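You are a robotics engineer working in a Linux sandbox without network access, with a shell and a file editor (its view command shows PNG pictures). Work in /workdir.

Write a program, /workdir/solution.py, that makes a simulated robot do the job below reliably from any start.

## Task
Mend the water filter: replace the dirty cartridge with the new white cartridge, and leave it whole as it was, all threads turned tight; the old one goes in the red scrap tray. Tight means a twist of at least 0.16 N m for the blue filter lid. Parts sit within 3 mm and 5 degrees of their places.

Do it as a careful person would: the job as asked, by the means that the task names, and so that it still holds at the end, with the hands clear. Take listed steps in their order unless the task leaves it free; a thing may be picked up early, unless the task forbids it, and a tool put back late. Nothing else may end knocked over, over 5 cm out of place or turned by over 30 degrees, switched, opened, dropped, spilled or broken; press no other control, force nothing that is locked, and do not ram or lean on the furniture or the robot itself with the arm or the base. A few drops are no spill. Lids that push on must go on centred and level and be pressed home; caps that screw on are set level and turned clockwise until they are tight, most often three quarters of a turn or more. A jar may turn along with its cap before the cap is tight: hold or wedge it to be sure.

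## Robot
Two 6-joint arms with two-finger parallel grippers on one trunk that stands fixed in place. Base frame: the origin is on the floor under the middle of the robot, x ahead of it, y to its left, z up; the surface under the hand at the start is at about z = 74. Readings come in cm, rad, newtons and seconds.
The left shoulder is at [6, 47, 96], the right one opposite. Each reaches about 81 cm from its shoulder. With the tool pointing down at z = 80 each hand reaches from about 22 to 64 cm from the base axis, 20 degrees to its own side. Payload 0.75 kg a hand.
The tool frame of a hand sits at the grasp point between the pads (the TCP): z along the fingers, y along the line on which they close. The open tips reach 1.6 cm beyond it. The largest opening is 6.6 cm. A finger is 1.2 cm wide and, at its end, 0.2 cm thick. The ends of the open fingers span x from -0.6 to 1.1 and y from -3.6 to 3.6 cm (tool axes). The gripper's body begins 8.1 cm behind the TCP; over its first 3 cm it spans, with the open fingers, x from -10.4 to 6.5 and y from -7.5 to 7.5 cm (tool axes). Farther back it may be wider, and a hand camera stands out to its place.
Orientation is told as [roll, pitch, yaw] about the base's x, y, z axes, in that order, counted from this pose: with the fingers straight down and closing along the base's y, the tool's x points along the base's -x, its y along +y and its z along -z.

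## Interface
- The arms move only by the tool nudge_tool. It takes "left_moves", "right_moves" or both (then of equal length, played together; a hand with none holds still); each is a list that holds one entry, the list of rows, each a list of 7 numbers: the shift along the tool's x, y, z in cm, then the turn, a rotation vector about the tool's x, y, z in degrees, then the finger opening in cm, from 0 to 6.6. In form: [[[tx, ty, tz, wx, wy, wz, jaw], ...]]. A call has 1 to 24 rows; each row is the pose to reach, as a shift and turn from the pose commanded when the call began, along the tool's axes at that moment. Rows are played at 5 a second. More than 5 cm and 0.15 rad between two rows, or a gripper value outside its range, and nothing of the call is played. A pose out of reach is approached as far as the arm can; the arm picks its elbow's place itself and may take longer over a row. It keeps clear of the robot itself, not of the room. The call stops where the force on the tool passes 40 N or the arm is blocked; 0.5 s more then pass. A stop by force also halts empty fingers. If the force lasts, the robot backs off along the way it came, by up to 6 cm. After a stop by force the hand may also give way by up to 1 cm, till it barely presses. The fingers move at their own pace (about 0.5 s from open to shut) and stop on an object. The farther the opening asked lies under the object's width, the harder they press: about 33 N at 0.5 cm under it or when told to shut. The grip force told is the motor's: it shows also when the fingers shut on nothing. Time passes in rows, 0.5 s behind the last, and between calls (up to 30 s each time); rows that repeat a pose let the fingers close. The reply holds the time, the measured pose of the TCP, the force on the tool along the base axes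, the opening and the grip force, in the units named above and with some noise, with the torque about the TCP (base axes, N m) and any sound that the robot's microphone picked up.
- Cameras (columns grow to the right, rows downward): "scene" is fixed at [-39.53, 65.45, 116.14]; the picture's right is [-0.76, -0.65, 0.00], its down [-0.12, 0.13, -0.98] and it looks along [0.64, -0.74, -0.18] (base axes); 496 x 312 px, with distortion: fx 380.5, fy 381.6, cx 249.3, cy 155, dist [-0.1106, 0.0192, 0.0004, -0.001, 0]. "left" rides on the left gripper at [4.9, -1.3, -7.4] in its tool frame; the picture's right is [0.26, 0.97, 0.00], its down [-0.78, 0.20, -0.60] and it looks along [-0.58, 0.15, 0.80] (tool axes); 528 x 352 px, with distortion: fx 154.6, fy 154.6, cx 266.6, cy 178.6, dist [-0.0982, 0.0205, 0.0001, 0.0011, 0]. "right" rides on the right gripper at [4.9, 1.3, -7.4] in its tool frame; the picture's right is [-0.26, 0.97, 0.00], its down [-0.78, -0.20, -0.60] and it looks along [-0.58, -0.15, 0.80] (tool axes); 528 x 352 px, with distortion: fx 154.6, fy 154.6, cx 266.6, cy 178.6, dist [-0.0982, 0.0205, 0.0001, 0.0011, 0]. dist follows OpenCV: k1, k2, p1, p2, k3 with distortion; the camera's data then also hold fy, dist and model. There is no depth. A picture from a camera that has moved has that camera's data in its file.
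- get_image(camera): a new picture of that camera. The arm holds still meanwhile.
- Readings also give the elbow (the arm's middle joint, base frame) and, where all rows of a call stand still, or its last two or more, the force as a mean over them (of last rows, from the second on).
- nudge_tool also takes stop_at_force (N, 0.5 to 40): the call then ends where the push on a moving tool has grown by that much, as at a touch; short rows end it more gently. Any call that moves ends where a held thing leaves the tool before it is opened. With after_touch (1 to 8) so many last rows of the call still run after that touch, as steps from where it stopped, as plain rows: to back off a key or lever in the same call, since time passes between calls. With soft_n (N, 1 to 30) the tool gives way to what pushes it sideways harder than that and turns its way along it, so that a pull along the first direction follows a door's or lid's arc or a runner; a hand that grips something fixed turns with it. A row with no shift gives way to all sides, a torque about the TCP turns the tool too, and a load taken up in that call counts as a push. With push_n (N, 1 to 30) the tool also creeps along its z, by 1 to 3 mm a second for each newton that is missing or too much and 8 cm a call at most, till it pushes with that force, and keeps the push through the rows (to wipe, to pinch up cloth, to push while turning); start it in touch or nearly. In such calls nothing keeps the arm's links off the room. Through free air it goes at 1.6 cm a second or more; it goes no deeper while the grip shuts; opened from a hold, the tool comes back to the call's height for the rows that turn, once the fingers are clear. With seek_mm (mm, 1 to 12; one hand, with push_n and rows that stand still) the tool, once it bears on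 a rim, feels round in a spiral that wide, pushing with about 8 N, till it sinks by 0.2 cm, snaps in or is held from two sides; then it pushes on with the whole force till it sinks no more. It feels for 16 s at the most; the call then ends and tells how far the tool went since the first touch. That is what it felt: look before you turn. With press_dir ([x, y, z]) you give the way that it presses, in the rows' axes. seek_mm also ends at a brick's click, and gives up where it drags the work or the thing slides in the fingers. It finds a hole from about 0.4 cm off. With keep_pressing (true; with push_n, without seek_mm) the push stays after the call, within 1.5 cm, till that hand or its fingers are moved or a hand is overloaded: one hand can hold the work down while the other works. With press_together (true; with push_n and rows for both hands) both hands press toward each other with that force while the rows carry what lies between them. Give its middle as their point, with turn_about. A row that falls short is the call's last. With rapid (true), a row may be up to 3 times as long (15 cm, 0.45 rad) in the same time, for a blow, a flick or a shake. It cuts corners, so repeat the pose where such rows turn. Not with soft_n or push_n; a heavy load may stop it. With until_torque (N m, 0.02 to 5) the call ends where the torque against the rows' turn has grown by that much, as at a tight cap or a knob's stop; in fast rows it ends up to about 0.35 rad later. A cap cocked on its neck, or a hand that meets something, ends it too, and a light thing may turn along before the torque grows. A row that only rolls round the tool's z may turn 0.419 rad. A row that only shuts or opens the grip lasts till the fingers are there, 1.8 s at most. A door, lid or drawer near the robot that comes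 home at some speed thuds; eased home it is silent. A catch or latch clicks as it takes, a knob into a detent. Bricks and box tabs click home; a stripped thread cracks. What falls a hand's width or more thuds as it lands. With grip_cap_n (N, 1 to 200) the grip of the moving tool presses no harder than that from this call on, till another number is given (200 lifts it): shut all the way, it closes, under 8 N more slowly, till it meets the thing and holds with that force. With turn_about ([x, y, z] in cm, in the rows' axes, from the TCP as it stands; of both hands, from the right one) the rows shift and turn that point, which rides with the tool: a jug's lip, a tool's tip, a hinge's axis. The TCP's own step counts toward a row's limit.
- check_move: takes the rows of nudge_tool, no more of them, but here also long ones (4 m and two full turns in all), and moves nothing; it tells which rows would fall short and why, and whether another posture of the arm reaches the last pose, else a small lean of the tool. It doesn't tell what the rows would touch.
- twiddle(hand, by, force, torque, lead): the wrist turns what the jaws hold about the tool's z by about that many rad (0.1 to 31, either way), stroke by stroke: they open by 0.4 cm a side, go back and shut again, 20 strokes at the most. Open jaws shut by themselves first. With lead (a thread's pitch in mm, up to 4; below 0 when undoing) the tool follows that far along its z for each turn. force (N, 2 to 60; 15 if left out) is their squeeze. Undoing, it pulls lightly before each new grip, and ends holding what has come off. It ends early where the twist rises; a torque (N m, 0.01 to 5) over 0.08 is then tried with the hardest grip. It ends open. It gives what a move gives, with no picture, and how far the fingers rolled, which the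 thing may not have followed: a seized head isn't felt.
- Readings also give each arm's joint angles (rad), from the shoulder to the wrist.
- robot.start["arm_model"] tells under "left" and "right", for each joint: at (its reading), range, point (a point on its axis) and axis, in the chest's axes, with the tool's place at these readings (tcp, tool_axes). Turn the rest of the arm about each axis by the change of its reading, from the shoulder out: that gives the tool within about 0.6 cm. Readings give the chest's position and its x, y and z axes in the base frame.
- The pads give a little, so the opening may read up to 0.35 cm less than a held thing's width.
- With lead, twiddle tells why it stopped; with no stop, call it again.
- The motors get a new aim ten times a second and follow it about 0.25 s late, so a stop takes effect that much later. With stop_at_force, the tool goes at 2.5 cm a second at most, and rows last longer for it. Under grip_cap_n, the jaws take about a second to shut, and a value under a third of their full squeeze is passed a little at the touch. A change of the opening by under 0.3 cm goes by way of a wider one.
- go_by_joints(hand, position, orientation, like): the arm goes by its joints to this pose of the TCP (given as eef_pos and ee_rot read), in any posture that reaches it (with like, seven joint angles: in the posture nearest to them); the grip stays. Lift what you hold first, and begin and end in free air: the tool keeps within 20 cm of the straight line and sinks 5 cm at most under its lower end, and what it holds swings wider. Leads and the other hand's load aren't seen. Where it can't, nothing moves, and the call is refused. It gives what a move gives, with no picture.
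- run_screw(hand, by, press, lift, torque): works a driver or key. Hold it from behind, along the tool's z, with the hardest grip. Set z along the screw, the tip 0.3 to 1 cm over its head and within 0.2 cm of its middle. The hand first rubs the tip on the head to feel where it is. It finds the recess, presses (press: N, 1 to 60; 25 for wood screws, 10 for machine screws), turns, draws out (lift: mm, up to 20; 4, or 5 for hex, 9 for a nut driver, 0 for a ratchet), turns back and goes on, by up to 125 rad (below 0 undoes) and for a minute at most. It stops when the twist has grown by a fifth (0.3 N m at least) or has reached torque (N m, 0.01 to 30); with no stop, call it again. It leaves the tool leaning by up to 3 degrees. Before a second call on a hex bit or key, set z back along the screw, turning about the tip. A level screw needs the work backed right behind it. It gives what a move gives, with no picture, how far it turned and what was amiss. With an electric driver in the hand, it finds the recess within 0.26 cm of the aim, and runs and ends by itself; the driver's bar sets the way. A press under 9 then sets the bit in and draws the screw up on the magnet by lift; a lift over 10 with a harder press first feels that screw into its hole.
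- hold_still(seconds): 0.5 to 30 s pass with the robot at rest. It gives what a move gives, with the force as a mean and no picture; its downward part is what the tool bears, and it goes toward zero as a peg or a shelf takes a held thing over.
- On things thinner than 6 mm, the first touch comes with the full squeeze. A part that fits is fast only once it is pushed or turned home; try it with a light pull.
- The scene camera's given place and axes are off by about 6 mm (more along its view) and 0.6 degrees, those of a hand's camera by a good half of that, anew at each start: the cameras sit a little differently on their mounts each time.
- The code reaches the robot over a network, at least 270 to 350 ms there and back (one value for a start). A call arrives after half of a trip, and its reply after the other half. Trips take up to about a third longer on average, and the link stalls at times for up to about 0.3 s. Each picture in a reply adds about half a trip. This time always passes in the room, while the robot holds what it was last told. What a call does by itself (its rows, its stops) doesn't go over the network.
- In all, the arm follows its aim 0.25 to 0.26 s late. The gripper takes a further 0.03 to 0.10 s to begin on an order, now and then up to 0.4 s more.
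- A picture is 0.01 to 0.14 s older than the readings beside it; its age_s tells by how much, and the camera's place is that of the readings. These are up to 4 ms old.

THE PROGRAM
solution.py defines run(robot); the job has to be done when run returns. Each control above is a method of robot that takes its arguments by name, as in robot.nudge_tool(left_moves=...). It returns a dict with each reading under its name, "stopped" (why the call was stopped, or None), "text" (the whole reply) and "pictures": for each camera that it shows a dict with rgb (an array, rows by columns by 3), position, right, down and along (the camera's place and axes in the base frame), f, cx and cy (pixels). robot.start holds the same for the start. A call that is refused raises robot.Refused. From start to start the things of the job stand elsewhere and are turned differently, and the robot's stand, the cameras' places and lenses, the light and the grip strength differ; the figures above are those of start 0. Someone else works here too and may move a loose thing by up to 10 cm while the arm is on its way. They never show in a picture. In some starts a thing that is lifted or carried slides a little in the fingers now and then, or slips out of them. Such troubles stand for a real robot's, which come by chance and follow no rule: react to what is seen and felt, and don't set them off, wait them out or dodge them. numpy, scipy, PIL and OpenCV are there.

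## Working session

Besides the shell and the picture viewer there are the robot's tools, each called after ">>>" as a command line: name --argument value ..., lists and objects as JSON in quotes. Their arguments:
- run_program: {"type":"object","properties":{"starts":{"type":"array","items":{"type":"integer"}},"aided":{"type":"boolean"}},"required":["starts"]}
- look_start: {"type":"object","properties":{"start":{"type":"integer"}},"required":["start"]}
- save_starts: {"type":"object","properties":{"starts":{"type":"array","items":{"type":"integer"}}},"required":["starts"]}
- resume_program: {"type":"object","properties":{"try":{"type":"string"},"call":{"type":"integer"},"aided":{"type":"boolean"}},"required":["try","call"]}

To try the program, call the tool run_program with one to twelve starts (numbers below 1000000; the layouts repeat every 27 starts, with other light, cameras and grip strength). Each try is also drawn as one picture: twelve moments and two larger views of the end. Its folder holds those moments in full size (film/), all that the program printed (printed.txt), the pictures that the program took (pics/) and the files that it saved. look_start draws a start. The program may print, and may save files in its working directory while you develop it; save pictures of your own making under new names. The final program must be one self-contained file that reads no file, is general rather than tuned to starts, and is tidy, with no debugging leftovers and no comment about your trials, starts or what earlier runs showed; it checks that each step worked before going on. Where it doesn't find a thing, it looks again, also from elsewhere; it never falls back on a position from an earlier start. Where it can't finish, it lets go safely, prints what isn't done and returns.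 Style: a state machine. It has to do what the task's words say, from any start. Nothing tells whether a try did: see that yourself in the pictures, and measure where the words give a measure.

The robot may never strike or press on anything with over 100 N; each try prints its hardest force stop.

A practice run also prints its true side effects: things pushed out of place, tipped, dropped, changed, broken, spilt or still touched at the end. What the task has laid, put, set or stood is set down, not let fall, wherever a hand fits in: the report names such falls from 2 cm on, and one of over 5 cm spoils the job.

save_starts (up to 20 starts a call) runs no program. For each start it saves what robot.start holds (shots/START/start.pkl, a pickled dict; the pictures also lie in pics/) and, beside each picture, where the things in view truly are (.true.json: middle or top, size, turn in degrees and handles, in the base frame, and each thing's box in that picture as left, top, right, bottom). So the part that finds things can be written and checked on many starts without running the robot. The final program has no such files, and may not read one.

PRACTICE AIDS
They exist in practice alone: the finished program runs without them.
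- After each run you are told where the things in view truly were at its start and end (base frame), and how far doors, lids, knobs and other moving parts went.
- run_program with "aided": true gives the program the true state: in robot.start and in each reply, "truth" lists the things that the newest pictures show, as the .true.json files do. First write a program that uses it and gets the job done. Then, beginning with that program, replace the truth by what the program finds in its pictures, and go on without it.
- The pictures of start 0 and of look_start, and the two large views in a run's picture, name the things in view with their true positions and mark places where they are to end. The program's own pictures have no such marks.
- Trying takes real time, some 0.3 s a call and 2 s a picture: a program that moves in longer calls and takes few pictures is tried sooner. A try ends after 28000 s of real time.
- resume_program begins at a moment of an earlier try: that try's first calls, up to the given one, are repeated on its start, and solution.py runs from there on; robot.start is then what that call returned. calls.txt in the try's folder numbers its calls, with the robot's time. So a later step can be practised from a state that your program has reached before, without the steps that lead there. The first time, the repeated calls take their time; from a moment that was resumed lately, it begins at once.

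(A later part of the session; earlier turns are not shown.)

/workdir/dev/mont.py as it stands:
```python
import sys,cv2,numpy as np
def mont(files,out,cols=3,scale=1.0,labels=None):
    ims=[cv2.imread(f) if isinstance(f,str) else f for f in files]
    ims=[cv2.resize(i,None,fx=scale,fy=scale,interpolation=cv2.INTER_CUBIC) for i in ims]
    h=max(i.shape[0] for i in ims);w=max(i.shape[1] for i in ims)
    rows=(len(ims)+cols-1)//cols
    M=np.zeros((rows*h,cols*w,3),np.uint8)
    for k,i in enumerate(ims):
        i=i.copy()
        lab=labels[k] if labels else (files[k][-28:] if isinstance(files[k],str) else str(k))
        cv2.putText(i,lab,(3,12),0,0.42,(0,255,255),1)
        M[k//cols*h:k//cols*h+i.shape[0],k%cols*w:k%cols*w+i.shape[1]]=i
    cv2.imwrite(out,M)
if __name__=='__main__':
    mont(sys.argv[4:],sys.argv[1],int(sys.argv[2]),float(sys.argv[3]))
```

```bash
cd /workdir && cat src/30_view.py src/40_fit.py
```

```text
# ---------------------------------------------------------------- pictures

class View(Pose):
    """A picture and the pose of its camera."""

    def __init__(self, picture, arm=None):
        axes = np.stack([picture[k] for k in ("right", "down", "along")], 1)
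        super().__init__(picture["position"], Rotation.from_matrix(axes).as_matrix())
        self.rgb = np.asarray(picture["rgb"], np.float32)
        self.smooth = blur(self.rgb, 0.7)
        self.focal = np.array([picture["f"], picture.get("fy", picture["f"])])
        self.centre = np.array([picture["cx"], picture["cy"]])
        self.dist = np.array(picture.get("dist", np.zeros(5)), float)
        self.arm = arm
        if arm:
            self.q = arm.chain.inverse(self @ arm.mount.inverse(), arm.q)[0]
            self.follow_model()
            self.opening, self.load, self.hold = arm.opening, arm.load, arm.hold

    def project(self, points):
        local = (points - self.p) @ self.rot
        depth = np.maximum(local[..., 2], 1e-3)
        x, y = local[..., 0] / depth, local[..., 1] / depth
        r2 = np.minimum(x * x + y * y, 9)
        k1, k2, p1, p2, k3 = self.dist
        gain = 1 + r2 * (k1 + r2 * (k2 + r2 * k3))
        return np.stack([x * gain + 2 * p1 * x * y + p2 * (r2 + 2 * x * x),
                         y * gain + 2 * p2 * x * y + p1 * (r2 + 2 * y * y)], -1) * self.focal + self.centre

    def detail(self, point):
        """How closely the view shows a point: zero if it is out of sight, else the more the nearer it is."""
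        return sample(free_pixels(self), self.project(point[None, None]))[0, 0] / norm(point - self.p)

    def tool(self):
        """The pose of the tool that carries the camera."""
        return self @ self.arm.camera(self.q, self.arm.errors).inverse() @ self.arm.pose(self.q)

    def follow_model(self):
        camera = self.arm.camera(self.q, self.arm.errors)
        self.p, self.rot = camera.p, camera.rot

    def correct(self, change):
        self.p, self.rot = self.p + change[:3], turn(change[3:]) @ self.rot

    def off_model(self, errors=None):
        """Shift and turn from where the arm's model puts the camera."""
        camera = self.arm.camera(self.q, self.arm.errors if errors is None else errors)
        return np.r_[self.p - camera.p, turn_vector(self.rot @ camera.rot.T)]


def plane(xs, ys, z):
    x, y = np.meshgrid(xs, ys, indexing="ij")
    return np.stack([x, y, np.full_like(x, z)], -1)


class Table:
    """A map of the table's grain. Matching pictures on it tells the cameras' true poses and the arms' errors."""

    PER_CM, CELL = 4, 20
    GRID = plane(np.arange(15, 85, 1 / PER_CM), np.arange(-60, 40, 1 / PER_CM), TABLE)
    CELLS = GRID[CELL // 2::CELL, CELL // 2::CELL]
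    ERROR_WEIGHT = 1 / np.r_[np.array([0.7, 0.7, 0.8, 2.5, 2.5, 2.5]) * DEG, [0.4] * 3, [0.4 * DEG] * 3] ** 2
    POSE_WEIGHT = 1 / np.r_[[0.04] * 3, [0.06 * DEG] * 3] ** 2
    ROUGH_WEIGHT = 1 / np.r_[[0.6] * 3, [3 * DEG] * 3] ** 2

    def __init__(self, arms):
        self.arms, self.views, self.map = arms, [], None

    def grain(self, view):
        """The fine pattern of the wood as seen from straight above, and where the view shows it."""
        if not hasattr(view, "wood"):
            r, g, b = cv2.split(blur(view.rgb, 1.2) + 2)
            wood = ((r > 70) & (r > 1.35 * b) & (g > 1.12 * b) & (r < 1.9 * g) & (r > 1.05 * g)).astype(np.uint8)
            wood = cv2.erode(cv2.dilate(wood, np.ones((3, 3))), np.ones((9, 9)), borderValue=0)
            view.wood = np.dstack([np.log(view.rgb @ np.float32([0.3, 0.55, 0.15]) + 10), wood])
        light, seen = cv2.split(sample(view.wood, view.project(self.GRID)))
        ray = self.GRID - view.p
        seen = ((seen > 0.99) & (np.hypot(ray[..., 0], ray[..., 1]) < -1.5 * ray[..., 2])).astype(np.float32)
        fine, wide = (blur(light * seen, sigma) / (blur(seen, sigma) + 1e-4) for sigma in (0.8, 3.5))
        return (fine - wide) * seen, seen

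    @staticmethod
    def flow(view, points):
        """How table points seen by fixed pixels move with the camera's shift and turn."""
        ray = points - view.p
        shift = np.tile(np.eye(2, 3), (len(points), 1, 1))
        shift[:, :, 2] = -ray[:, :2] / ray[:, 2:]
        return np.concatenate([shift, np.cross(ray[:, None], shift)], 2)

    def match(self, first, second):
        """Places where two patterns agree, the small shifts between them there and their weights."""
        def total(image):
            return cv2.resize(image, self.CELLS.shape[1::-1], interpolation=cv2.INTER_AREA) * self.CELL ** 2

        both = cv2.erode(first[1] * second[1], np.ones((3, 3)))
        gx, gy = (g * both * self.PER_CM for g in np.gradient((first[0] + second[0]) / 2))
        a, b = first[0] * both, second[0] * both
        count = total(both)
        good = (count > 0.3 * self.CELL ** 2) & (total(a * b) > 0.45 * np.sqrt(total(a * a) * total(b * b) + 1e-9))
        tensor = np.stack([total(u * v)[good] for u in (gx, gy) for v in (gx, gy)], 1).reshape(-1, 2, 2)
        spread = np.linalg.inv(tensor + 1e-6 * np.eye(2))
        shifts = np.einsum("nij,nj->ni", spread, np.stack([total(g * (b - a))[good] for g in (gx, gy)], 1))
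        noise = 12 * total((b - a) ** 2)[good] / count[good] + 1e-5
        return self.CELLS[good], shifts, np.linalg.inv(spread * noise[:, None, None] + 0.02 ** 2 * np.eye(2))

    @staticmethod
    def normal_equations(jac, shifts, weights, guess):
        rest = shifts + jac @ guess
        misfit = np.einsum("ni,nij,nj->n", rest, weights, rest)
        weighted = jac.transpose(0, 2, 1) @ (weights / (1 + misfit / max(6, 3 * np.median(misfit)))[:, None, None])
        return (weighted @ jac).sum(0), (weighted @ shifts[..., None]).sum(0)[:, 0]

    def search(self, view, reach):
        """Bring a view that lies up to `reach` cm off onto the map; tells how well they then agree."""
        pattern, seen = self.grain(view)
        far, half = int(reach * self.PER_CM), 18
        padded = np.pad(self.map[0], far)
        points, scores = [], []
        for i in range(half, seen.shape[0] - half, half):
            for j in range(half, seen.shape[1] - half, half):
                patch = np.s_[i - half:i + half, j - half:j + half]
                if seen[patch].mean() < 0.6 or self.map[1][patch].mean() < 0.4:
                    continue
                around = padded[i - half:i + half + 2 * far, j - half:j + half + 2 * far]
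                own = (pattern[patch] ** 2).sum() + 1e-6
                other = np.maximum(cv2.matchTemplate(around ** 2, seen[patch], cv2.TM_CCORR), 0) + 0.1 * own
                scores.append(cv2.matchTemplate(around, pattern[patch], cv2.TM_CCORR) / np.sqrt(own * other))
                points.append(self.GRID[i, j])
        count = len(points)
        if count < 5:
            return 0.0
        scores = np.maximum(scores, 0.01) ** 2
        jac = self.flow(view, np.array(points))
        peaks = np.stack(np.unravel_index(scores.reshape(count, -1).argmax(1), scores.shape[1:]), 1)
        odds = scores.max((1, 2)).astype(float) ** 2
        picks = np.random.default_rng(0).choice(count, (3000, 4), p=odds / odds.sum())
        a = jac[picks].reshape(-1, 8, 6).transpose(0, 2, 1) / 0.15
        b = (peaks[picks].reshape(-1, 8, 1) - far) / self.PER_CM / 0.15
        guesses = np.linalg.solve(a @ a.transpose(0, 2, 1) + np.diag(self.ROUGH_WEIGHT), a @ b)[..., 0]
        cells = np.clip(np.rint(np.einsum("nij,kj->kni", jac, guesses) * self.PER_CM).astype(int) + far, 0, 2 * far)
        agreement = scores[np.arange(count), cells[..., 0], cells[..., 1]].mean(1)
        view.correct(guesses[agreement.argmax()])
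        return agreement.max()

    def add(self, view):
        """Take a view into the map, if it fits."""
        view.follow_model()
        if self.views:
            self.search(view, 8)
            if self.search(view, 2) < 0.25:
                return False
        self.views.append(view)
        self.adjust(2)
        return True

    def adjust(self, rounds):
        """Fit all the map's views and both arms' errors together."""
        count = len(self.views)
        size = 6 * count + 12 * len(self.arms)
        slots = np.arange(6 * count).reshape(count, 6)
        arm_slots = dict(zip(self.arms, np.arange(6 * count, size).reshape(-1, 12)))
        for _ in range(rounds):
            base, pull = np.zeros((size, size)), np.zeros(size)
            for arm, index in arm_slots.items():
                base[index, index] += self.ERROR_WEIGHT
                pull[index] += self.ERROR_WEIGHT * arm.errors
            for view, slot in zip(self.views, slots):
                off = view.off_model()
                slopes = [(view.off_model(view.arm.errors + d) - off) / 1e-4 for d in np.eye(12) * 1e-4]
                jac, index = np.hstack([np.eye(6), np.transpose(slopes)]), np.r_[slot, arm_slots[view.arm]]
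                base[np.ix_(index, index)] += jac.T * self.POSE_WEIGHT @ jac
                pull[index] += jac.T * self.POSE_WEIGHT @ off
            grains = [self.grain(view) for view in self.views]
            pairs = []
            for i in range(count):
                for j in range(i):
                    points, shifts, weights = self.match(grains[i], grains[j])
                    if len(points) > 5:
                        jac = np.concatenate([self.flow(self.views[i], points), -self.flow(self.views[j], points)], 2)
                        pairs.append((np.r_[slots[i], slots[j]], jac, shifts, weights * 2 / count))
            change = np.zeros(size)
            for _ in range(4):
                matrix, vector = base.copy(), pull.copy()
                for index, *pair in pairs:
                    block, part = self.normal_equations(*pair, change[index])
                    matrix[np.ix_(index, index)] += block
                    vector[index] += part
                change = -np.linalg.solve(matrix, vector)
            for view, slot in zip(self.views, slots):
                view.correct(change[slot])
            for arm, index in arm_slots.items():
                arm.errors = arm.errors + change[index]
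        pattern, seen = np.sum([self.grain(view) for view in self.views], 0)
        self.map = pattern / np.maximum(seen, 1), np.minimum(seen, 1)

    def bare(self):
        """The cells of the map at which the views agree on the grain."""
        grains = [self.grain(view) for view in self.views]
        count = sum(seen for _, seen in grains)
        even = np.array([p / np.sqrt(blur(p * p, 4) / (blur(seen, 4) + 1e-3) + 1e-5) for p, seen in grains])
        agreement = (even.sum(0) ** 2 - (even ** 2).sum(0)) / np.maximum(count * (count - 1), 1)
        return cv2.morphologyEx(np.uint8(blur(agreement, 4) > 0.25), cv2.MORPH_CLOSE, np.ones((11, 11))) > 0


# ---------------------------------------------------------------- fitting shapes to outlines

def rings(*profile):
    """Points on circles about the z axis, each given as (radius, z)."""
    angles = np.linspace(0, 2 * np.pi, 48, endpoint=False)
    return np.vstack([np.c_[r * np.cos(angles), r * np.sin(angles), np.full(48, z)] for r, z in profile])


def box(half_x, half_y, low, high):
    return np.array([[x, y, z] for x in (-half_x, half_x) for y in (-half_y, half_y) for z in (low, high)])


def silhouette(view, points):
    """The corners of a convex body's outline, as indices."""
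    local = (points - view.p) @ view.rot
    flat = local[:, :2] / np.maximum(local[:, 2:], 0.3)
    return cv2.convexHull(flat.astype(np.float32), returnPoints=False)[:, 0]


def outline(view, points, spacing=2.0):
    """Evenly spaced points of a convex body's outline: their weights on the corners, pixels and outward normals."""
    corners = silhouette(view, points)
    corners = np.r_[corners, corners[0]]
    steps = np.linalg.norm(np.diff(view.project(points[corners]), axis=0), axis=1)
    way = np.r_[0, np.cumsum(np.clip(steps, 1e-6, 400))]
    where = np.interp(np.arange(0, way[-1], spacing), way, np.arange(len(way)))
    edge = np.minimum(where.astype(int), len(steps) - 1)
    mix = np.zeros((len(where), len(points)))
    mix[np.arange(len(edge)), corners[edge]] += 1 - (where - edge)
    mix[np.arange(len(edge)), corners[edge + 1]] += where - edge
    uv = view.project(mix @ points)
    along = view.project(mix @ points + 1e-3 * (points[corners[edge + 1]] - points[corners[edge]])) - uv
    normals = along[:, ::-1] * [1, -1] / (np.linalg.norm(along, axis=1, keepdims=True) + 1e-12)
    return mix, uv, normals


def cover(view, bodies, margin=0):
    """The pixels that convex bodies take up."""
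    mask = np.zeros(view.rgb.shape[:2], np.uint8)
    for body in bodies:
        cv2.fillPoly(mask, [np.rint(np.clip(outline(view, body, 4.0)[1], -2000, 2000)).astype(np.int32)], 1)
    return cv2.dilate(mask, np.ones((2 * margin + 1,) * 2)).astype(np.float32)


def free_pixels(view, wanted=None):
    """The pixels that the fingers leave free, and their load too unless that is the wanted thing."""
    tool = view.tool()
    blade = np.vstack([box(0.65, 0.15, 1.7, 1.7) + [0, 0.15, 0], box(1.0, 0, -6.5, -6.5) + [0, 0.2, 0],
                       box(1.6, 0, -7.0, -3.5) + [0, 3.6, 0]])
    knuckle = box(2.1, 1.5, -7.0, -4.0) + [0, 2.5, 0]
    bodies = [tool((part + [0, view.opening / 2, 0]) * [1, side, 1]) for part in (blade, knuckle) for side in (-1, 1)]
    if view.load not in (None, wanted):
        bodies += [(tool @ view.hold.inverse())(part.points) for part in view.load.parts]
    return 1 - cover(view, bodies, 2)


Part = namedtuple("Part", "points colour hidden_by", defaults=[()])
Part.__doc__ = """A convex part of a thing: its corners, the weights on red, green and blue that make it brighter than
its surroundings (or ANY_EDGE, or None if it only hides), and the parts that may hide its outline."""
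ANY_EDGE = "any"
CONTRAST = 7


def find_edges(view, colour, free, uv, normals, reach):
    """How far along each normal the strongest edge lies, and how strong it is."""
    offsets = np.arange(-reach - 1.5, reach + 1.6, 0.5)
    line = uv[:, None] + normals[:, None] * offsets[:, None]
    values, usable = sample(view.smooth, line), sample(free, line) > 0.99
    fall = values[:, :-4] - values[:, 4:]
    fall = abs(fall).max(2) if colour == ANY_EDGE else fall @ np.float32(colour)
    fall *= usable[:, :-4] & usable[:, 4:]
    best = 1 + fall[:, 1:-1].argmax(1)
    before, peak, after = (fall[np.arange(len(uv)), best + k] for k in (-1, 0, 1))
    shift = offsets[2 + best] + 0.25 * (after - before) / np.maximum(2 * peak - before - after, 1e-6)
    return shift, peak * (peak >= np.maximum(before, after)) * (np.minimum(before, after) > 0)


class Edges:
    """The edges that some views show near the outline of a thing at a pose."""

    def __init__(self, thing, views, pose, reach):
        self.found, self.visible, self.strength = [], 0, 0
        for view, clear in views:
            for points, colour, hidden_by in thing.parts:
                if colour is None or ((pose(points) - view.p) @ view.rot)[:, 2].min() < 1:
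                    continue
                free = clear * (1 - cover(view, [pose(thing.parts[k].points) for k in hidden_by], 1))
                mix, uv, normals = outline(view, pose(points))
                shift, strength = find_edges(view, colour, free, uv, normals, reach)
                good = strength > CONTRAST
                self.visible += (sample(cv2.erode(free, np.ones((3, 3))), uv[None]) > 0.99).sum()
                self.strength += np.minimum(strength[good], 5 * CONTRAST).sum()
                self.found.append((view, mix[good] @ points, (uv + normals * shift[:, None])[good], normals[good]))
        self.visible = max(self.visible, 25)
        self.strength /= self.visible

    def misses(self, pose):
        """By how many pixels the outline at a pose misses each edge."""
        return np.concatenate([[]] + [((view.project(pose(points)) - uv) * normals).sum(1)
                                      for view, points, uv, normals in self.found])


def fit_pose(thing, views, guess, spread, reaches, frame=None):
    """Fit a thing's pose to its edges; gives the pose and the share of the outline that lies on an edge.

    spread is the likely size of the guess's error: three shifts and three turns, in `frame`.
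    """
    views = [(view, free_pixels(view, thing)) for view in views]
    frame = frame or Pose(guess.p)
    local, spread, numbers = frame.inverse() @ guess, np.array(spread), np.zeros(6)

    def pose(x):
        return frame @ Pose(x[:3] * spread[:3], turn(x[3:] * spread[3:])) @ local

    for reach in reaches:
        edges = Edges(thing, views, pose(numbers), reach)
        numbers = least_squares(lambda x: np.r_[edges.misses(pose(x)), x], numbers, loss="cauchy",
                                f_scale=max(0.6, reach / 4), max_nfev=15).x
    return pose(numbers), (abs(edges.misses(pose(numbers))) < 1).sum() / edges.visible
```

```bash
cd /workdir && cat src/50_things.py
```

```text
# ---------------------------------------------------------------- things

def ramp(value, low, high):
    return np.clip((value - low) / (high - low), 0, 1)


def blue(r, g, b):
    return ramp(b / r, 1.1, 1.4)


def yellow(r, g, b):
    return ramp(b / g, 0.58, 0.42) * ramp(g / r, 0.58, 0.68)


def red(r, g, b):
    return ramp(r / g, 1.7, 2.1) * ramp(b / g, 0.6, 0.75)


def pale(r, g, b):
    return ramp(b / r, 0.66, 0.78) * ramp(r, 70, 100) * ramp(b / r, 1.3, 1.15)


def brown(r, g, b):
    return ramp(r / b, 1.35, 1.6) * ramp(r / g, 2.2, 1.9)


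def dark(r, g, b):
    return ramp(np.maximum(r, b), 75, 45)


def other_than(tint):
    return lambda r, g, b: 1 - tint(r, g, b)


Mark = namedtuple("Mark", "tint height inner outer")
Mark.__doc__ = "A level ring about a standing thing's axis that shows one tint."


class Thing:
    """A part of the job. Its frame lies in the middle of the face that it stands on."""

    PER_CM = 3
    name, parts, marks = "", [], []
    radius = height = 0.0  # of the cylinder that the hand has to keep clear of
    foot = (0.0, 0.0)      # half the sides of the rectangle that it takes up on the table
    period = None          # the turn after which it looks the same; None if it is round
    width = gape = OPEN    # the opening of fingers that hold it, and of fingers about to
    leans = (0.0,)         # how the tool may lean when it takes it

    def __init__(self):
        self.pose = None

    def top(self):
        return self.pose.p[2] + self.height

    def gap(self, points):
        """How far points lie from its footprint, seen from above."""
        local = upright(self.pose.p, self.pose.yaw).inverse()(points)[..., :2]
        return np.linalg.norm(np.maximum(abs(local) - self.foot, 0), axis=-1)

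    def spots(self, views, z, near=None, within=14, avoid=None):
        """The likeliest places at which the thing may stand on height z, with how well its tints show there."""
        low, high = ((15, -60), (80, 35)) if near is None else (near[:2] - within - 12, near[:2] + within + 12)
        floor = plane(*(np.arange(a, b, 1 / self.PER_CM) for a, b in zip(low, high)), z)
        score = np.ones(floor.shape[:2])
        if near is not None:
            score *= np.linalg.norm(floor - at(near, z), axis=2) < within
        if avoid is not None:
            score *= avoid.gap(floor) > 0
        frees = [free_pixels(view) for view in views]
        for tint, height, inner, outer in self.marks:
            grid, votes = floor + UP * height, 0
            for view, free in zip(views, frees):
                ray = view.p - grid
                weight = ramp(ray[..., 2:] / np.linalg.norm(ray, axis=2, keepdims=True) ** 3, 0, 1 / 25 ** 2)
                votes += weight * sample(np.dstack([tint(*cv2.split(view.smooth + 4)) * free, free]), view.project(grid))
            steps = np.arange(-int(outer * self.PER_CM), int(outer * self.PER_CM) + 1) / self.PER_CM
            radii = np.hypot(*np.meshgrid(steps, steps))
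            ring = (radii >= inner) & (radii <= outer)
            shown, seen = cv2.split(cv2.filter2D(votes, -1, ring / ring.sum()))
            score *= (np.maximum(shown, 0) / (seen + 0.05)) ** (1 / len(self.marks))
        peaks = np.argwhere((score >= cv2.dilate(score, np.ones((9, 9)))) & (score > 0.5))
        return sorted(((score[i, j], floor[i, j]) for i, j in peaks), key=lambda spot: -spot[0])[:4]

    def best_turn(self, views, p, reach):
        """The upright pose at p whose outline meets the strongest edges."""
        if not self.period:
            return upright(p)
        views = [(view, free_pixels(view)) for view in views]
        poses = [upright(p, yaw) for yaw in np.arange(0, self.period, 6 * DEG)]
        return max(poses, key=lambda pose: Edges(self, views, pose, reach).strength)

    def find(self, views, levels, near=None, within=14, avoid=None):
        """Look for the thing standing on one of these levels; tells whether it is there."""
        best, found = 0.35, False
        spots = [spot for z in levels for spot in self.spots(views, z, near, within, avoid)]
        for score, p in sorted(spots, key=lambda spot: -spot[0]):
            if score * 0.85 < best:
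                break
            pose, nearest = upright(p), sorted(views, key=lambda view: -view.detail(p + UP * self.height / 2))[:4]
            for reaches in (9, 5, 3), (3, 2):
                pose = self.best_turn(nearest, pose.p, reaches[1])
                pose, share = fit_pose(self, nearest, pose, (1, 1, 0.02, 0.001, 0.001, 0.1), reaches)
            if score * share > best:
                best, found, self.pose = score * share, True, pose
        return found

    def measure(self, views, guess):
        """Fit the place, height and tilt of the thing near where it should be; tells whether it is there."""
        pose, share = fit_pose(self, views, guess, (0.5, 0.5, 0.5, 0.02, 0.02, 0.05), (7, 4, 2, 2))
        there = share > 0.5 and bool(self.spots(views, pose.p[2], pose(UP * self.marks[0].height), 1.5))
        if there:
            self.pose = pose
        return there


NOT_WOOD, NOT_RED, BRIGHT, DIM = (-0.6, 0, 1), (-1, 0, 0.4), (0, 0.3, 0.7), (-0.7, -0.3, 0)


def grasp(height, depth, lean):
    """The tool's pose in the frame of a thing whose axis crosses the pads at this height, `depth` beyond the TCP."""
    rot = tool_axes(0, lean)
    return Pose(UP * height - depth * rot[:, 2], rot)


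class Housing(Thing):
    """The clear tube on its blue base and metal plate. It is carried by the body of its closed lid."""

    name, radius, height, foot, period = "housing", 3.3, 13.0, (8.0, 6.5), np.pi
    width, leans = 5.65, (0.45, 0.7, 0.9)
    parts = [Part(box(8.03, 6.53, 0.4, 0.4), NOT_WOOD, (1, 2)),
             Part(rings((3.32, 0.4), (3.32, 4.1), (3.0, 4.4)), NOT_RED, (2, 3)),
             Part(rings((2.6, 4.4), (2.9, 19.5)), None),
             Part(box(7.0, 1.0, 1.0, 3.2), None)]
    marks = [Mark(pale, 0.4, 4.2, 6.3), Mark(other_than(pale), 2.0, 0, 3), Mark(other_than(brown), 2.0, 2.4, 4.2),
             Mark(other_than(pale), 0, 10.4, 11.5)]

    def hold(self, lean):
        return grasp(15.8, 0.4, lean)


class Lid(Thing):
    """The blue screw lid, taken by the bar on its top."""

    name, radius, height, foot, period = "lid", 2.9, 7.6, (2.9, 2.9), np.pi
    width = 1.1
    parts = [Part(rings((2.87, 0.3), (2.87, 5.5), (2.57, 5.8)), NOT_RED, (1,)),
             Part(box(2.27, 0.55, 5.8, 7.5), ANY_EDGE)]
    marks = [Mark(blue, 5.6, 0, 2.5), Mark(other_than(blue), 5.6, 3.3, 4.2)]

    def hold(self, lean):
        return grasp(7.7, 0, lean)


class Cap(Thing):
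    """The yellow disc that centres the cartridge under the lid, taken by its knob. A stem hangs below it."""

    name, radius, height, foot = "centring cap", 2.2, 1.5, (2.2, 2.2)
    width, gape, leans = 1.25, 3.6, (0.12, 0.3, 0.5)
    parts = [Part(rings((2.15, 0), (2.15, 0.43)), (0.3, 0.7, -1.5), (1,)),
             Part(rings((0.65, 0.43), (0.65, 1.5)), ANY_EDGE)]
    marks = [Mark(yellow, 0.4, 0.7, 1.9), Mark(other_than(yellow), 0.4, 2.5, 3.2)]

    def hold(self, lean):
        return grasp(1.05 + 0.5 * lean, 1.15, lean)


class Cartridge(Thing):
    """A cartridge, taken near its upper end."""

    radius, height, foot = 2.0, 12.2, (2.0, 2.0)
    width, leans = 3.8, (0.48, 0.65)

    def __init__(self, name, tint, end_colour):
        super().__init__()
        self.name = name
        self.parts = [Part(rings((1.95, 12.2)), end_colour), Part(rings((0.83, 12.2)), DIM),
                      Part(rings((1.97, 0), (1.97, 12.0)), ANY_EDGE, (0,))]
        self.marks = [Mark(dark, 12.2, 0, 0.5), Mark(tint, 12.2, 1.1, 1.75), Mark(other_than(dark), 12.2, 1.1, 1.75)]

    def hold(self, lean):
        return grasp(11.15, 0.5, lean)


class Holder(Thing):
    name, radius, height, foot, period = "cap holder", 4.0, 2.3, (2.8, 2.8), np.pi / 2
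    parts = [Part(box(2.8, 2.8, 1.0, 1.0), (-0.3, 0, 1))]
    marks = [Mark(pale, 1.0, 1.3, 2.7), Mark(other_than(pale), 1.0, 4.0, 5.0)]


class Tray(Thing):
    name, radius, height, foot, period = "scrap tray", 10.8, 3.0, (6.0, 9.0), np.pi
    parts = [Part(np.vstack([box(5.9, 8.9, 3.0, 3.0), box(5.5, 8.5, 0, 0)]), (0.3, -1, 0))]
    marks = [Mark(red, 1.5, 0, 5.5), Mark(red, 1.5, 0, 9.5), Mark(other_than(red), 1.5, 10.0, 12.0)]
```

```bash
cd /workdir && cat src/60_bench.py
```

```text
# ---------------------------------------------------------------- handling

SEATED, CAPPED, SHUT, LOOSE = TABLE + 3.6, TABLE + 15.8, TABLE + 11.9, TABLE + 12.8  # cartridge, cap, lid, lid
IN_HOLDER, IN_TRAY = TABLE + 2.3, TABLE + 0.4
HOVER = 3.8
HAND = np.vstack([plane(np.linspace(-10.4, 6.5, 9), np.linspace(-7.5, 7.5, 9), -8.1).reshape(-1, 3),
                  plane(np.linspace(-2, 2, 3), np.linspace(-7, 7, 9), -3.5).reshape(-1, 3)])
SWIVELS = np.array([0, 20, -20, 40, -40, 60, -60, 90, -90]) * DEG


class Bench:
    """The arms, the things on the table and the ways of looking at and handling them."""

    def __init__(self, robot):
        self.arms = self.right, self.left = Arm(robot, "right"), Arm(robot, "left")
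        self.table = Table(self.arms)
        self.housing, self.lid, self.cap, self.holder, self.tray = Housing(), Lid(), Cap(), Holder(), Tray()
        self.old, self.new = Cartridge("old cartridge", brown, ANY_EDGE), Cartridge("new cartridge", pale, BRIGHT)
        self.things = [self.housing, self.lid, self.cap, self.holder, self.tray, self.old, self.new]

    def standing(self):
        """The things whose place is known and that no hand holds."""
        return [thing for thing in self.things if thing.pose and thing not in (self.right.load, self.left.load)]

    def clearance(self, tool, p):
        """The room between a hand that works at p and the things around."""
        points = tool(HAND)
        gaps = [np.hypot(np.maximum(np.linalg.norm((points - thing.pose.p)[:, :2], axis=1) - thing.radius, 0),
                         np.maximum(points[:, 2] - thing.top(), 0)).min()
                for thing in self.standing() if apart(thing.pose.p, p) > 2]
        return min(gaps + [3.0])

    def stance(self, arm, p, hold, yaws=None):
        """The upright pose at p in which the arm has most room for a thing so held; None if there is none."""
        poses = [upright(p, yaw) for yaw in (arm.heading(p) + SWIVELS - hold.yaw if yaws is None else yaws)]
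        rooms = [(self.clearance(pose @ hold, p), pose) for pose in poses]
        for room, pose in sorted(rooms, key=lambda option: -option[0]):
            if room > 1 and arm.reaches(pose @ hold) and arm.reaches((pose @ hold).raised(HOVER)):
                return pose
        return None

    def travel(self, arm, goal):
        """Go up, across and down to a pose, over whatever stands near the way."""
        now = arm.pose()
        way = np.linspace(now.p, goal.p, 20)[:, :2]
        hang = arm.hold.p[2] + 1.0 if arm.load else 2.0
        heights = [now.p[2], goal.p[2], TABLE + hang + 1]
        for thing in self.standing():
            gap = np.linalg.norm(way - thing.pose.p[:2], axis=1).min() - thing.radius
            if gap < 14:
                heights.append(thing.top() + (max(hang, 3.0) + 0.5 if gap < 7.5 else -2))
        for stop in now.level(max(heights)), goal.level(max(heights)):
            if min(norm(stop.p - now.p), norm(stop.p - goal.p)) > 0.6:
                arm.move(stop)
        arm.move(goal)

    def rest(self, arm):
        p = np.array([34.0, 38.0 * np.sign(arm.shoulder[1]), 104.0])
        self.travel(arm, Pose(p, tool_axes(arm.heading(p))))

    def view_of(self, arm, p, side=0.0, height=None):
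        """Take a picture in which p shows beyond the fingertips, shifted to one side by this slope."""
        rot = turn(UP * (arm.heading(p) - arm.hold.yaw)) @ arm.hold.rot if arm.load else tool_axes(arm.heading(p), 0.3)
        ray, camera = rot @ [0, side, 1], rot @ arm.mount.p
        height = height or arm.pose().p[2]
        place = p + ray * (height + camera[2] - p[2]) / ray[2] - camera
        place[0] = np.clip(place[0], 24, max(p[0], 24))
        self.travel(arm, Pose(place, rot))
        return arm.look()

    def locate(self, arm, thing, levels, views=None):
        """Find a thing near its last place: from here or in the given views, else from other places too."""
        views, near = views or [arm.look()], thing.pose.p
        avoid = self.housing if thing is self.holder else None
        for side in (0.35, -0.35, 0.0, None):
            if thing.find(views, levels, near, avoid=avoid):
                return
            if side is not None:
                views = views[-1:] + [self.view_of(arm, near, side, 101.0)]
        raise Trouble(f"the {thing.name} is not to be seen")

    def locate_site(self, arm, thing, height):
        """Find what a load is to go onto, looking past the load on both sides."""
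        self.locate(arm, thing, [TABLE], [self.view_of(arm, thing.pose.p, side, height) for side in (0.28, -0.28)])
        return thing.pose.p

    def free_spot(self, thing, fits):
        """The nearest place on bare table, with room ahead of it, for which fits(place) holds."""
        grid = Table.GRID
        gap = np.min([other.gap(grid) for other in self.standing() if other is not thing], 0)
        known = np.uint8(self.table.bare() | (np.minimum(gap, thing.gap(grid)) < 2.5))
        room = cv2.distanceTransform(np.pad(known, 1), cv2.DIST_L2, 5)[1:-1, 1:-1] / Table.PER_CM
        places = grid[::4, ::4][((gap > 6.5) & (room > 5) & (np.roll(room, -4 * Table.PER_CM, 0) > 8))[::4, ::4]]
        for place in sorted(places, key=lambda place: apart(place, thing.pose.p)):
            if fits(place):
                return place
        raise Trouble(f"there is no free place for the {thing.name}")

    def plan_grasp(self, arm, thing, p, yaws=None, then=()):
        """A tool pose that takes the thing at p and could also put it at the places `then`; None if there is none."""
        for hold in map(thing.hold, thing.leans):
            pose = self.stance(arm, p, hold, yaws)
            if pose and all(self.stance(arm, place, hold) for place in then):
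                return pose @ hold
        return None

    def bar_yaws(self, middle=0.0):
        """The two turns of the tool that fit the lid's bar, first the one nearer to `middle` from the arm's heading."""
        heading = self.right.heading(self.lid.pose.p) + middle
        yaw = heading + wrap(self.lid.pose.yaw - heading, np.pi)
        return [yaw, yaw + np.pi]

    def take(self, arm, thing, levels, then=()):
        """Grip a standing thing, looking again until it is where the hand expects it."""
        if arm.load is thing:
            return
        arm.jaw, aimed = thing.gape, None
        for _ in range(5):
            tool = self.plan_grasp(arm, thing, thing.pose.p, self.bar_yaws() if thing is self.lid else None, then)
            if tool is None:
                raise Trouble(f"the {arm.side} hand cannot get at the {thing.name}")
            if aimed and norm(tool.p - aimed.p) < 1.2 and norm(tool.rot - aimed.rot) < 0.15:
                arm.settle(tool.raised(1.8), within=0.25, height=0.8)
                return self.seize(arm, thing, tool)
            self.travel(arm, tool.raised(HOVER + (2 if thing is self.housing else 0)))
            if thing is self.housing:
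                self.locate(arm, self.lid, [SHUT])
                thing.pose = upright(at(self.lid.pose.p, TABLE), thing.pose.yaw)
            else:
                self.locate(arm, thing, levels)
            aimed = tool
        raise Trouble(f"the {thing.name} does not stay in its place")

    def seize(self, arm, thing, tool):
        """Shut the fingers at a tool pose and check that they hold the thing."""
        arm.settle(tool, height=0.12 if thing is self.cap else 0.25)
        pose = thing.pose if thing is self.housing else upright(thing.pose.p, tool.yaw)
        hold = pose.inverse() @ arm.pose()
        arm.grip(0)
        if abs(arm.opening - thing.width) > 0.35:
            raise Trouble(f"the fingers missed the {thing.name}")
        arm.load, arm.hold = thing, hold

    def lift(self, arm, z):
        """Raise the load straight up until its foot is at height z."""
        pose = arm.pose()
        arm.move(pose.raised(max(z + arm.hold.p[2] - pose.p[2], 0)), step=0.7)

    def check_hold(self, arm):
        """See how the load sits in the fingers."""
        view, thing = arm.look(), arm.load
        tool, fits = view.tool(), []
        for slide, swing in (0, 0), (0.6, 0), (0, 0.15), (0, -0.15), (1.2, 0), (0.6, 0.15), (0.6, -0.15):
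            guess = tool @ Pose(UP * slide, turn([0, swing, 0])) @ arm.hold.inverse()
            fits.append(fit_pose(thing, [view], guess, (0.3, 0.1, 0.4, 0.01, 0.06, 0.01), (9, 5, 3, 2), tool))
            if fits[-1][1] > 0.65:
                break
        pose, share = max(fits, key=lambda fit: fit[1])
        if share < 0.35:
            raise Trouble(f"the {thing.name} does not sit right in the hand")
        arm.hold = pose.inverse() @ tool

    def put(self, arm, p, entry, yaws=None, slack=0.35):
        """Line the load up `entry` cm over p, lower it until it rests there and let go."""
        thing, pose = arm.load, self.stance(arm, p, arm.hold, yaws)
        if pose is None:
            raise Trouble(f"the {arm.side} hand cannot bring the {thing.name} to {p.round(1)}")
        self.travel(arm, (pose @ arm.hold).raised(entry + 1.2))
        self.check_hold(arm)
        tool, foot = pose @ arm.hold, arm.hold.inverse().p
        arm.settle(tool.raised(entry), foot, height=0.3)
        if entry > 3:
            if arm.lower(tool.raised(entry - 1.6)) > 0.5 or arm.lower(tool.raised(1.3), step=1.2) > 0.5:
                raise Trouble(f"the {thing.name} is held up on its way down")
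            arm.settle(tool.raised(1.0), foot, height=0.3)
        if arm.lower(tool.raised(-0.15)) > slack + 0.15:
            raise Trouble(f"the {thing.name} does not go home")
        self.release(arm)
        arm.move(arm.pose().raised(HOVER), step=1.5)

    def release(self, arm):
        thing, arm.load = arm.load, None
        thing.pose = arm.pose() @ arm.hold.inverse()
        arm.grip(thing.gape)

    def confirm(self, arm, thing, p, within=0.3):
        """Check in a picture that a thing stands upright at p."""
        if not thing.measure([arm.look()], upright(p, thing.pose.yaw)):
            raise Trouble(f"the {thing.name} is not seen where it was put")
        if apart(thing.pose(UP * thing.height / 2), p) > within or abs(thing.pose.p[2] - p[2]) > 0.35:
            raise Trouble(f"the {thing.name} does not sit in its place")
```

```bash
cd /workdir && cat src/70_job.py; cat dev/trace.py; cat dev/off.py
```

```text
# ---------------------------------------------------------------- the job

THREAD = 3 * 2 * np.pi  # from tight to free
SNUG, TIGHT = 0.25, 0.36  # N m: the least twist that counts, and the twist aimed for
SURVEY = {  # places of the tool, each with its yaw and lean
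    "left": [(40, 14, 103, -0.7, 0.4), (44, 13, 100, -2.2, 0.0), (46, 16, 100, 0.6, 0.0), (48, 18, 100, -0.6, 0.7)],
    "right": [(40, -30, 105, 0.5, 0.3), (34, -40, 103, 0.2, 0.0), (42, -20, 100, -0.9, 0.0), (46, -16, 103, 0.7, 0.6),
              (34, -8, 104, 0.9, 0.3), (42, -13, 100, 2.3, 0.0), (38, -16, 100, 0.7, 0.0)],
}


class Job(Bench):
    """The state machine. Each state does one step, checks it and names the next state."""

    def __init__(self, robot):
        super().__init__(robot)
        self.wound = THREAD  # how far the lid is screwed on
        self.home = None     # where the filter stood before it was drawn nearer

    def survey(self):
        """Calibrate the arms and find the things."""
        shift = np.array([1.5, 1.0, 1.0]) * min(len(self.table.views), 2)
        views = []
        for arm in self.left, self.right:
            views.append(arm.look())
            for *p, yaw, lean in SURVEY[arm.side]:
                arm.move(Pose(p + shift, tool_axes(yaw, lean)))
                views.append(arm.look())
            self.rest(arm)
        views = views[1:] + views[:1]
        for _ in range(2):
            views = [view for view in views if not self.table.add(view)]
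        self.table.adjust(3)
        views = self.table.views
        if any(sum(view.arm is arm for view in views) < len(SURVEY[arm.side]) for arm in self.arms):
            raise Trouble("too few pictures show the table")
        for thing in self.housing, self.new, self.holder, self.tray:
            if not thing.find(views, [TABLE], avoid=None if thing is self.housing else self.housing):
                raise Trouble(f"the {thing.name} is not to be seen")
        if not self.lid.find(views, [SHUT], self.housing.pose.p, 3):
            raise Trouble("the lid is not to be seen")
        return self.draw_near

    def shift_filter(self, p):
        """Carry the closed filter to p, just clear of the table."""
        arm = self.right
        self.take(arm, self.housing, [TABLE], then=[p])
        start, tool = self.housing.pose, arm.pose()
        goal = Pose(tool.p + at(p - start.p, 0), tool.rot)
        try:
            arm.move(tool.raised(1.2), step=0.4)
            arm.move(goal.raised(1.2), step=0.5)
            arm.settle(goal.raised(0.8), within=0.15, height=0.7)
        finally:
            arm.lower(arm.pose().level(goal.p[2] - 0.2))
            arm.load = self.housing
            self.release(arm)
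            self.lid.pose = self.housing.pose @ start.inverse() @ self.lid.pose
        self.locate_site(arm, self.housing, 100.0)
        self.lid.pose = upright(at(self.housing.pose.p, SHUT), self.lid.pose.yaw)
        return start.p

    def draw_near(self):
        """Bring the filter to where the right hand can lift the lid straight off."""
        p = self.housing.pose.p
        high = upright(at(p, CAPPED + 2.0)) @ self.lid.hold(0.0)
        lack = self.right.drawn_in(high).p - high.p
        if norm(lack) < 0.01:
            return self.unscrew
        start = self.shift_filter(p + lack + lack / norm(lack))
        self.home = start if self.home is None else self.home
        return self.draw_near

    def stroke(self, angle, per_row, **options):
        """Grip the lid's bar anew and turn it by up to `angle`, pressing the filter onto the table."""
        arm, lid, sign = self.right, self.lid, np.sign(angle)

        def tool():
            return upright(at(lid.pose(UP * 6.5), lid.pose.p[2]), self.bar_yaws(sign * 78 * DEG)[0]) @ lid.hold(0.0)

        if arm.load:
            self.release(arm)
            arm.move(Pose(tool().p + UP, tool_axes(arm.pose().yaw)))
        else:
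            arm.jaw = OPEN
            self.travel(arm, tool().raised(HOVER))
        arm.move(tool().raised(1.0), swing=0.14)
        if not lid.measure([arm.look()], upright(lid.pose.p, lid.pose.yaw)):
            raise Trouble("the lid is not where it was")
        self.seize(arm, lid, tool())
        before = arm.q[5]
        arm.roll(sign * min(abs(angle), 165 * DEG - sign * before), per_row, push_n=8, **options)
        self.wound += arm.q[5] - before

    def find_lid(self):
        """Find the filter with the lid on it."""
        arm = self.right
        arm.jaw = OPEN
        p = self.locate_site(arm, self.housing, 100.0)
        self.lid.pose = upright(p)
        self.locate(arm, self.lid, [np.interp(self.wound, (0, THREAD), (LOOSE, SHUT))])

    def unscrew(self):
        arm = self.right
        if not arm.load:
            before = self.housing.pose.p
            self.find_lid()
            if apart(self.housing.pose.p, before) > 0.7:
                return self.draw_near
        for spare in 0.7, 3.0, 6.0:
            while self.wound > 0.2 - spare or not arm.load:
                self.stroke(-max(self.wound + spare, 0.3), 15 * DEG)
            down = arm.pose()
            arm.move(down.raised(2.2), step=0.4)
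            if not self.housing.measure([arm.look()], self.housing.pose) or self.housing.pose.p[2] < TABLE + 0.9:
                self.wound = 0.0
                return self.park_lid
            self.housing.pose = self.housing.pose.level(TABLE)
            arm.lower(down)
        raise Trouble("the lid does not come off")

    def park_lid(self):
        arm, lid = self.right, self.lid
        if self.cap.pose is None:
            self.cap.pose, self.old.pose = (upright(at(self.housing.pose.p, z)) for z in (CAPPED, SEATED))
        self.take(arm, lid, [LOOSE, TABLE])
        self.lift(arm, CAPPED + 2.2)
        p = self.free_spot(lid, lambda p: self.stance(arm, p, arm.hold))
        self.put(arm, p, 1.0)
        self.confirm(arm, lid, p, within=1.5)
        return self.park_cap

    def park_cap(self):
        arm, cap = self.right, self.cap
        self.take(arm, cap, [CAPPED, IN_HOLDER], then=[at(self.holder.pose.p, IN_HOLDER)])
        self.lift(arm, cap.pose.p[2] + 2.5)
        p = at(self.locate_site(arm, self.holder, 92.0), IN_HOLDER)
        self.put(arm, p, 1.5)
        self.confirm(arm, cap, p, within=0.7)
        return self.scrap_old

    def scrap_old(self):
        arm, old = self.right, self.old
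        self.take(arm, old, [SEATED, IN_TRAY])
        self.lift(arm, self.housing.top() + 1.2)
        p = at(self.locate_site(arm, self.tray, 100.0), IN_TRAY)
        self.put(arm, p, 1.0)
        self.confirm(arm, old, p, within=2.0)
        return self.fetch_new

    def fetch_new(self):
        """Take the new cartridge with the right hand, or have the left hand bring it nearer."""
        seat = [at(self.housing.pose.p, SEATED)]
        if self.left.load or not self.plan_grasp(self.right, self.new, self.new.pose.p, then=seat):
            return self.pass_new
        self.take(self.right, self.new, [TABLE], then=seat)
        self.lift(self.right, TABLE + 2.0)
        return self.insert_new

    def pass_new(self):
        arm, new = self.left, self.new
        self.rest(self.right)
        self.take(arm, new, [TABLE])
        self.lift(arm, TABLE + 2.0)

        def fits(p):
            beyond = p + turn(UP * self.right.heading(p))[:, 0] * 3
            return self.plan_grasp(self.right, new, beyond, then=[p]) and self.stance(arm, p, arm.hold)

        p = self.free_spot(new, fits)
        self.put(arm, p, 0.8)
        self.confirm(arm, new, p, within=1.5)
        self.rest(arm)
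        return self.fetch_new

    def insert_new(self):
        arm = self.right
        if not arm.load:
            return self.fetch_new
        p = at(self.locate_site(arm, self.housing, 101.0), SEATED)
        self.put(arm, p, self.housing.top() + 0.7 - SEATED)
        self.confirm(arm, self.new, p)
        return self.refit_cap

    def refit_cap(self):
        arm, cap = self.right, self.cap
        self.take(arm, cap, [IN_HOLDER, CAPPED], then=[at(self.housing.pose.p, CAPPED)])
        self.lift(arm, cap.pose.p[2] + 2.5)
        self.new.pose = upright(at(self.locate_site(arm, self.housing, 98.0), SEATED))
        self.travel(arm, (upright(self.new.pose.p, arm.heading(self.new.pose.p)) @ arm.hold).level(96.0))
        self.locate(arm, self.new, [SEATED])
        self.put(arm, at(self.new.pose.p, CAPPED), 1.5)
        self.confirm(arm, cap, at(self.housing.pose.p, CAPPED))
        return self.set_lid

    def set_lid(self):
        arm, lid = self.right, self.lid
        self.take(arm, lid, [TABLE, LOOSE])
        self.lift(arm, lid.pose.p[2] + 5.0)
        p = at(self.locate_site(arm, self.housing, 101.0), LOOSE)
        lid.pose = upright(p, self.housing.pose.yaw)
        self.put(arm, p, CAPPED + 1.1 - LOOSE, self.bar_yaws(78 * DEG), slack=0.45)
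        self.confirm(arm, lid, p)
        return self.tighten

    def tighten(self):
        arm, lid = self.right, self.lid
        while self.wound < 1.5 * THREAD:
            self.stroke(np.pi, 8 * DEG, until_torque=0.22)
            for _ in range(8):
                if not (arm.stopped or 0.14 < arm.twist) or arm.twist > TIGHT or arm.q[5] > 168 * DEG:
                    break
                arm.roll(5 * DEG, 2 * DEG, push_n=10)
            if arm.twist > TIGHT or (arm.twist > SNUG and arm.q[5] < 160 * DEG):
                break
        else:
            raise Trouble("the thread does not take")
        arm.roll(-2 * DEG, 2 * DEG)
        self.release(arm)
        arm.move(arm.pose().raised(2.0))
        self.confirm(arm, lid, at(lid.pose.p, SHUT), within=1.0)
        return self.put_back

    def put_back(self):
        if self.home is not None:
            self.shift_filter(self.home)
        return self.withdraw

    def withdraw(self):
        self.rest(self.right)
        return None

    def back_off(self):
        """After a step that went wrong: open an empty hand and raise it."""
        for arm in self.arms:
            if arm.pose().p[2] < 100:
                if not arm.load:
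                    arm.grip(OPEN)
                arm.move(arm.pose().level(101.0), step=1.0)


def run(robot):
    job = Job(robot)
    state, failures = job.survey, Counter()
    while state:
        print(state.__name__)
        try:
            state = state()
        except (Trouble, robot.Refused) as trouble:
            print(f"  {trouble}")
            failures[state.__name__] += 1
            job.back_off()
            if failures[state.__name__] > 2:
                print(f"Not done: the job stopped at the step {state.__name__}.")
                return
    print("Done.")

# ---- dev tracing
import pickle,traceback,time
LOG=[];OUT=[];TRUTH={};MARK=[]
np.set_printoptions(precision=2,suppress=True,linewidth=200)
NAMES={'housing':'water filter housing','lid':'blue filter lid','centring cap':'yellow centring cap','new cartridge':'white cartridge','old cartridge':'dirty cartridge','cap holder':'cap holder','scrap tray':'red scrap tray'}
def log(*a): OUT.append(f'[{len(LOG)-1}] '+' '.join(map(str,a)))
_print=print
def print(*a): log('#####',*a);_print(*a) if a[0].startswith((' ','Not','Done')) else 0
class Rec:
    def __init__(s,robot):
        s.r=robot; s.start=robot.start; s.Refused=robot.Refused; LOG.append(('start',{},robot.start,None)); s.note(robot.start)
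    def note(s,o):
        for t in o.get('truth',[]): TRUTH[t['name']]=t
    def __getattr__(s,n):
        def f(**k):
            o=getattr(s.r,n)(**k); J=JOB[0]
            LOG.append((n,k,o,{a.side:(a.errors,a.load and a.load.name,a.hold and (a.hold.p,a.hold.rot)) for a in J.arms})); s.note(o)
            ex=[l for l in o.get('text','').split('\n') if not l.startswith(('left_','right_','chest','clock')) and 'joints allow' not in l]
            if ex and n!='get_image': log('TEXT',ex)
            return o
        return f
def vs(thing,pose):
    t=TRUTH.get(NAMES[thing.name]);s='%s %s y%.0f t%.1f'%(thing.name,pose.p,pose.yaw/DEG,pose.tilt/DEG)
    if t: s+=' | err %s y%s t%s'%(pose(UP*(.3 if thing.name=='centring cap' else thing.height/2))-t['centre'],t['yaw'],t['tilt'])
    return s
def st(A):
    P=A.pose();return '%s %s y%.0f l%.1f Fz%.0f Tz%.2f j%.2f'%(A.side[0],P.p,P.yaw/DEG,180-P.tilt/DEG,A.push,A.twist,A.opening)
def tru(thing):
    t=TRUTH.get(NAMES[thing.name]);return '%s%s y%s t%s'%(thing.name[:3],t['centre'],t['yaw'],t['tilt']) if t else ''
def hook(cls,name,after):
    f=getattr(cls,name)
    def g(*a,**k):
        n=len(LOG);r=f(*a,**k);log(name,after(r,len(LOG)-n,*a));return r
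    g.__name__=name;setattr(cls,name,g)
SH=[0];_fit=fit_pose
def fit_pose(*a,**k):
    r=_fit(*a,**k);SH.append(round(float(r[1]),2));return r
def shares():
    s=SH[1:];del SH[1:];return s[-6:]
hook(Thing,'find',lambda r,n,t,*a:(vs(t,t.pose) if r else t.name+' NOT FOUND')+' %s'%shares()[1::2])
hook(Thing,'measure',lambda r,n,t,*a:(vs(t,t.pose) if r else t.name+' NOT THERE')+' %s'%shares())
hook(Bench,'check_hold',lambda r,n,b,A:vs(A.load,A.pose()@A.hold.inverse())+' hold %s l%.1f %s'%(A.hold.p,180-A.hold.tilt/DEG,shares()))
hook(Bench,'seize',lambda r,n,b,A,t,tool:'n%d '%n+st(A)+' hold %s '%A.hold.p+tru(t))
hook(Arm,'lower',lambda r,n,A,*a:'n%d gap %.2f '%(n,r)+st(A)+' '+(tru(A.load) if A.load else ''))
hook(Arm,'roll',lambda r,n,A,*a:'%.0f '%(a[0]/DEG)+st(A)+' '+tru(JOB[0].lid)+' '+tru(JOB[0].housing))
JOB=[];_init=Job.__init__
def init(s,r): JOB.append(s);_init(s,r)
Job.__init__=init
_run=run
def run(robot):
    try: _run(Rec(robot))
    except Exception: log(traceback.format_exc());_print(traceback.format_exc()[-600:])
    finally:
        log('END',*[tru(t) for t in JOB[0].things])
        pickle.dump(LOG,open('log.pkl','wb'));open('dev.txt','w').write('\n'.join(OUT)+'\n')
"offline helpers"
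import glob,pickle,sys,time,types
sys.path.insert(0,'/workdir/dev')
from mont import mont
for _f in sorted(glob.glob('/workdir/src/[1-8]*.py')): exec(compile(open(_f).read(),_f,'exec'))
np.set_printoptions(precision=2,suppress=True,linewidth=200)
def load(run):
    L=pickle.load(open(f'{run}/log.pkl','rb'));rob=types.SimpleNamespace(start=L[0][2])
    arms={s:Arm(rob,s) for s in('right','left')};V={}
    for i,(n,k,o) in enumerate(L):
        if 'clock' in o:
            for a in arms.values(): a.read(o)
        for c,p in o['pictures'].items():
            v=View(p,arms.get(c));v.truth={t['name']:t for t in o.get('truth',[])};v.i=i;V[i if i else c]=v
    return L,arms,V
def draw(v,parts,size=70,scale=4,centre=None):
    c=np.rint(v.project(np.vstack([p[0] for p in parts]).mean(0) if centre is None else centre)).astype(int)
    M=np.float32([[scale,0,-(c[0]-size)*scale],[0,scale,-(c[1]-size)*scale]])
    im=cv2.warpAffine(v.rgb[...,::-1].astype(np.uint8),M,(2*size*scale,)*2,flags=cv2.INTER_CUBIC)
    for p in parts:
        for u in outline(v,p[0],3.)[1]: cv2.circle(im,tuple(np.rint(np.clip((u-c+size)*scale,-9999,9999)).astype(int).tolist()),1,(0,255,0),-1)
    if v.arm:
        m=cv2.warpAffine(free_pixels(v),M,(2*size*scale,)*2);im[abs(m-.5)<.15]=(0,0,255)
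    return im
def load2(run,first):
    L=pickle.load(open(f'{run}/log.pkl','rb'));rob=types.SimpleNamespace(start=pickle.load(open(f'{first}/log.pkl','rb'))[0][2])
    arms={s:Arm(rob,s) for s in('right','left')};V={};E=pickle.load(open(f'{first}/state.pkl','rb'))['errors']
    for s in arms:arms[s].errors=E[s]
    for i,(n,k,o) in enumerate(L):
        if 'clock' in o:
            for a in arms.values(): a.read(o)
        for c,p in o['pictures'].items():
            v=View(p,arms.get(c));v.truth={t['name']:t for t in o.get('truth',[])};v.i=i;V[i if i else c]=v
    return L,arms,V

NAMES={'housing':'water filter housing','lid':'blue filter lid','centring cap':'yellow centring cap','new cartridge':'white cartridge','old cartridge':'dirty cartridge','cap holder':'cap holder','scrap tray':'red scrap tray'}
def show(v,thing,pose=None,px=360):
    pose=pose or thing.pose;parts=[(pose(p.points),) for p in thing.parts if p.colour is not None] or [(pose(rings((5,1.5))),)]
    uv=v.project(np.vstack([p[0] for p in parts]));size=int(np.clip(np.ptp(uv,axis=0).max()*.7+8,20,150))
    return cv2.resize(draw(v,parts,size,max(1,int(round(px/2/size)))),(px,px),interpolation=cv2.INTER_AREA)
```

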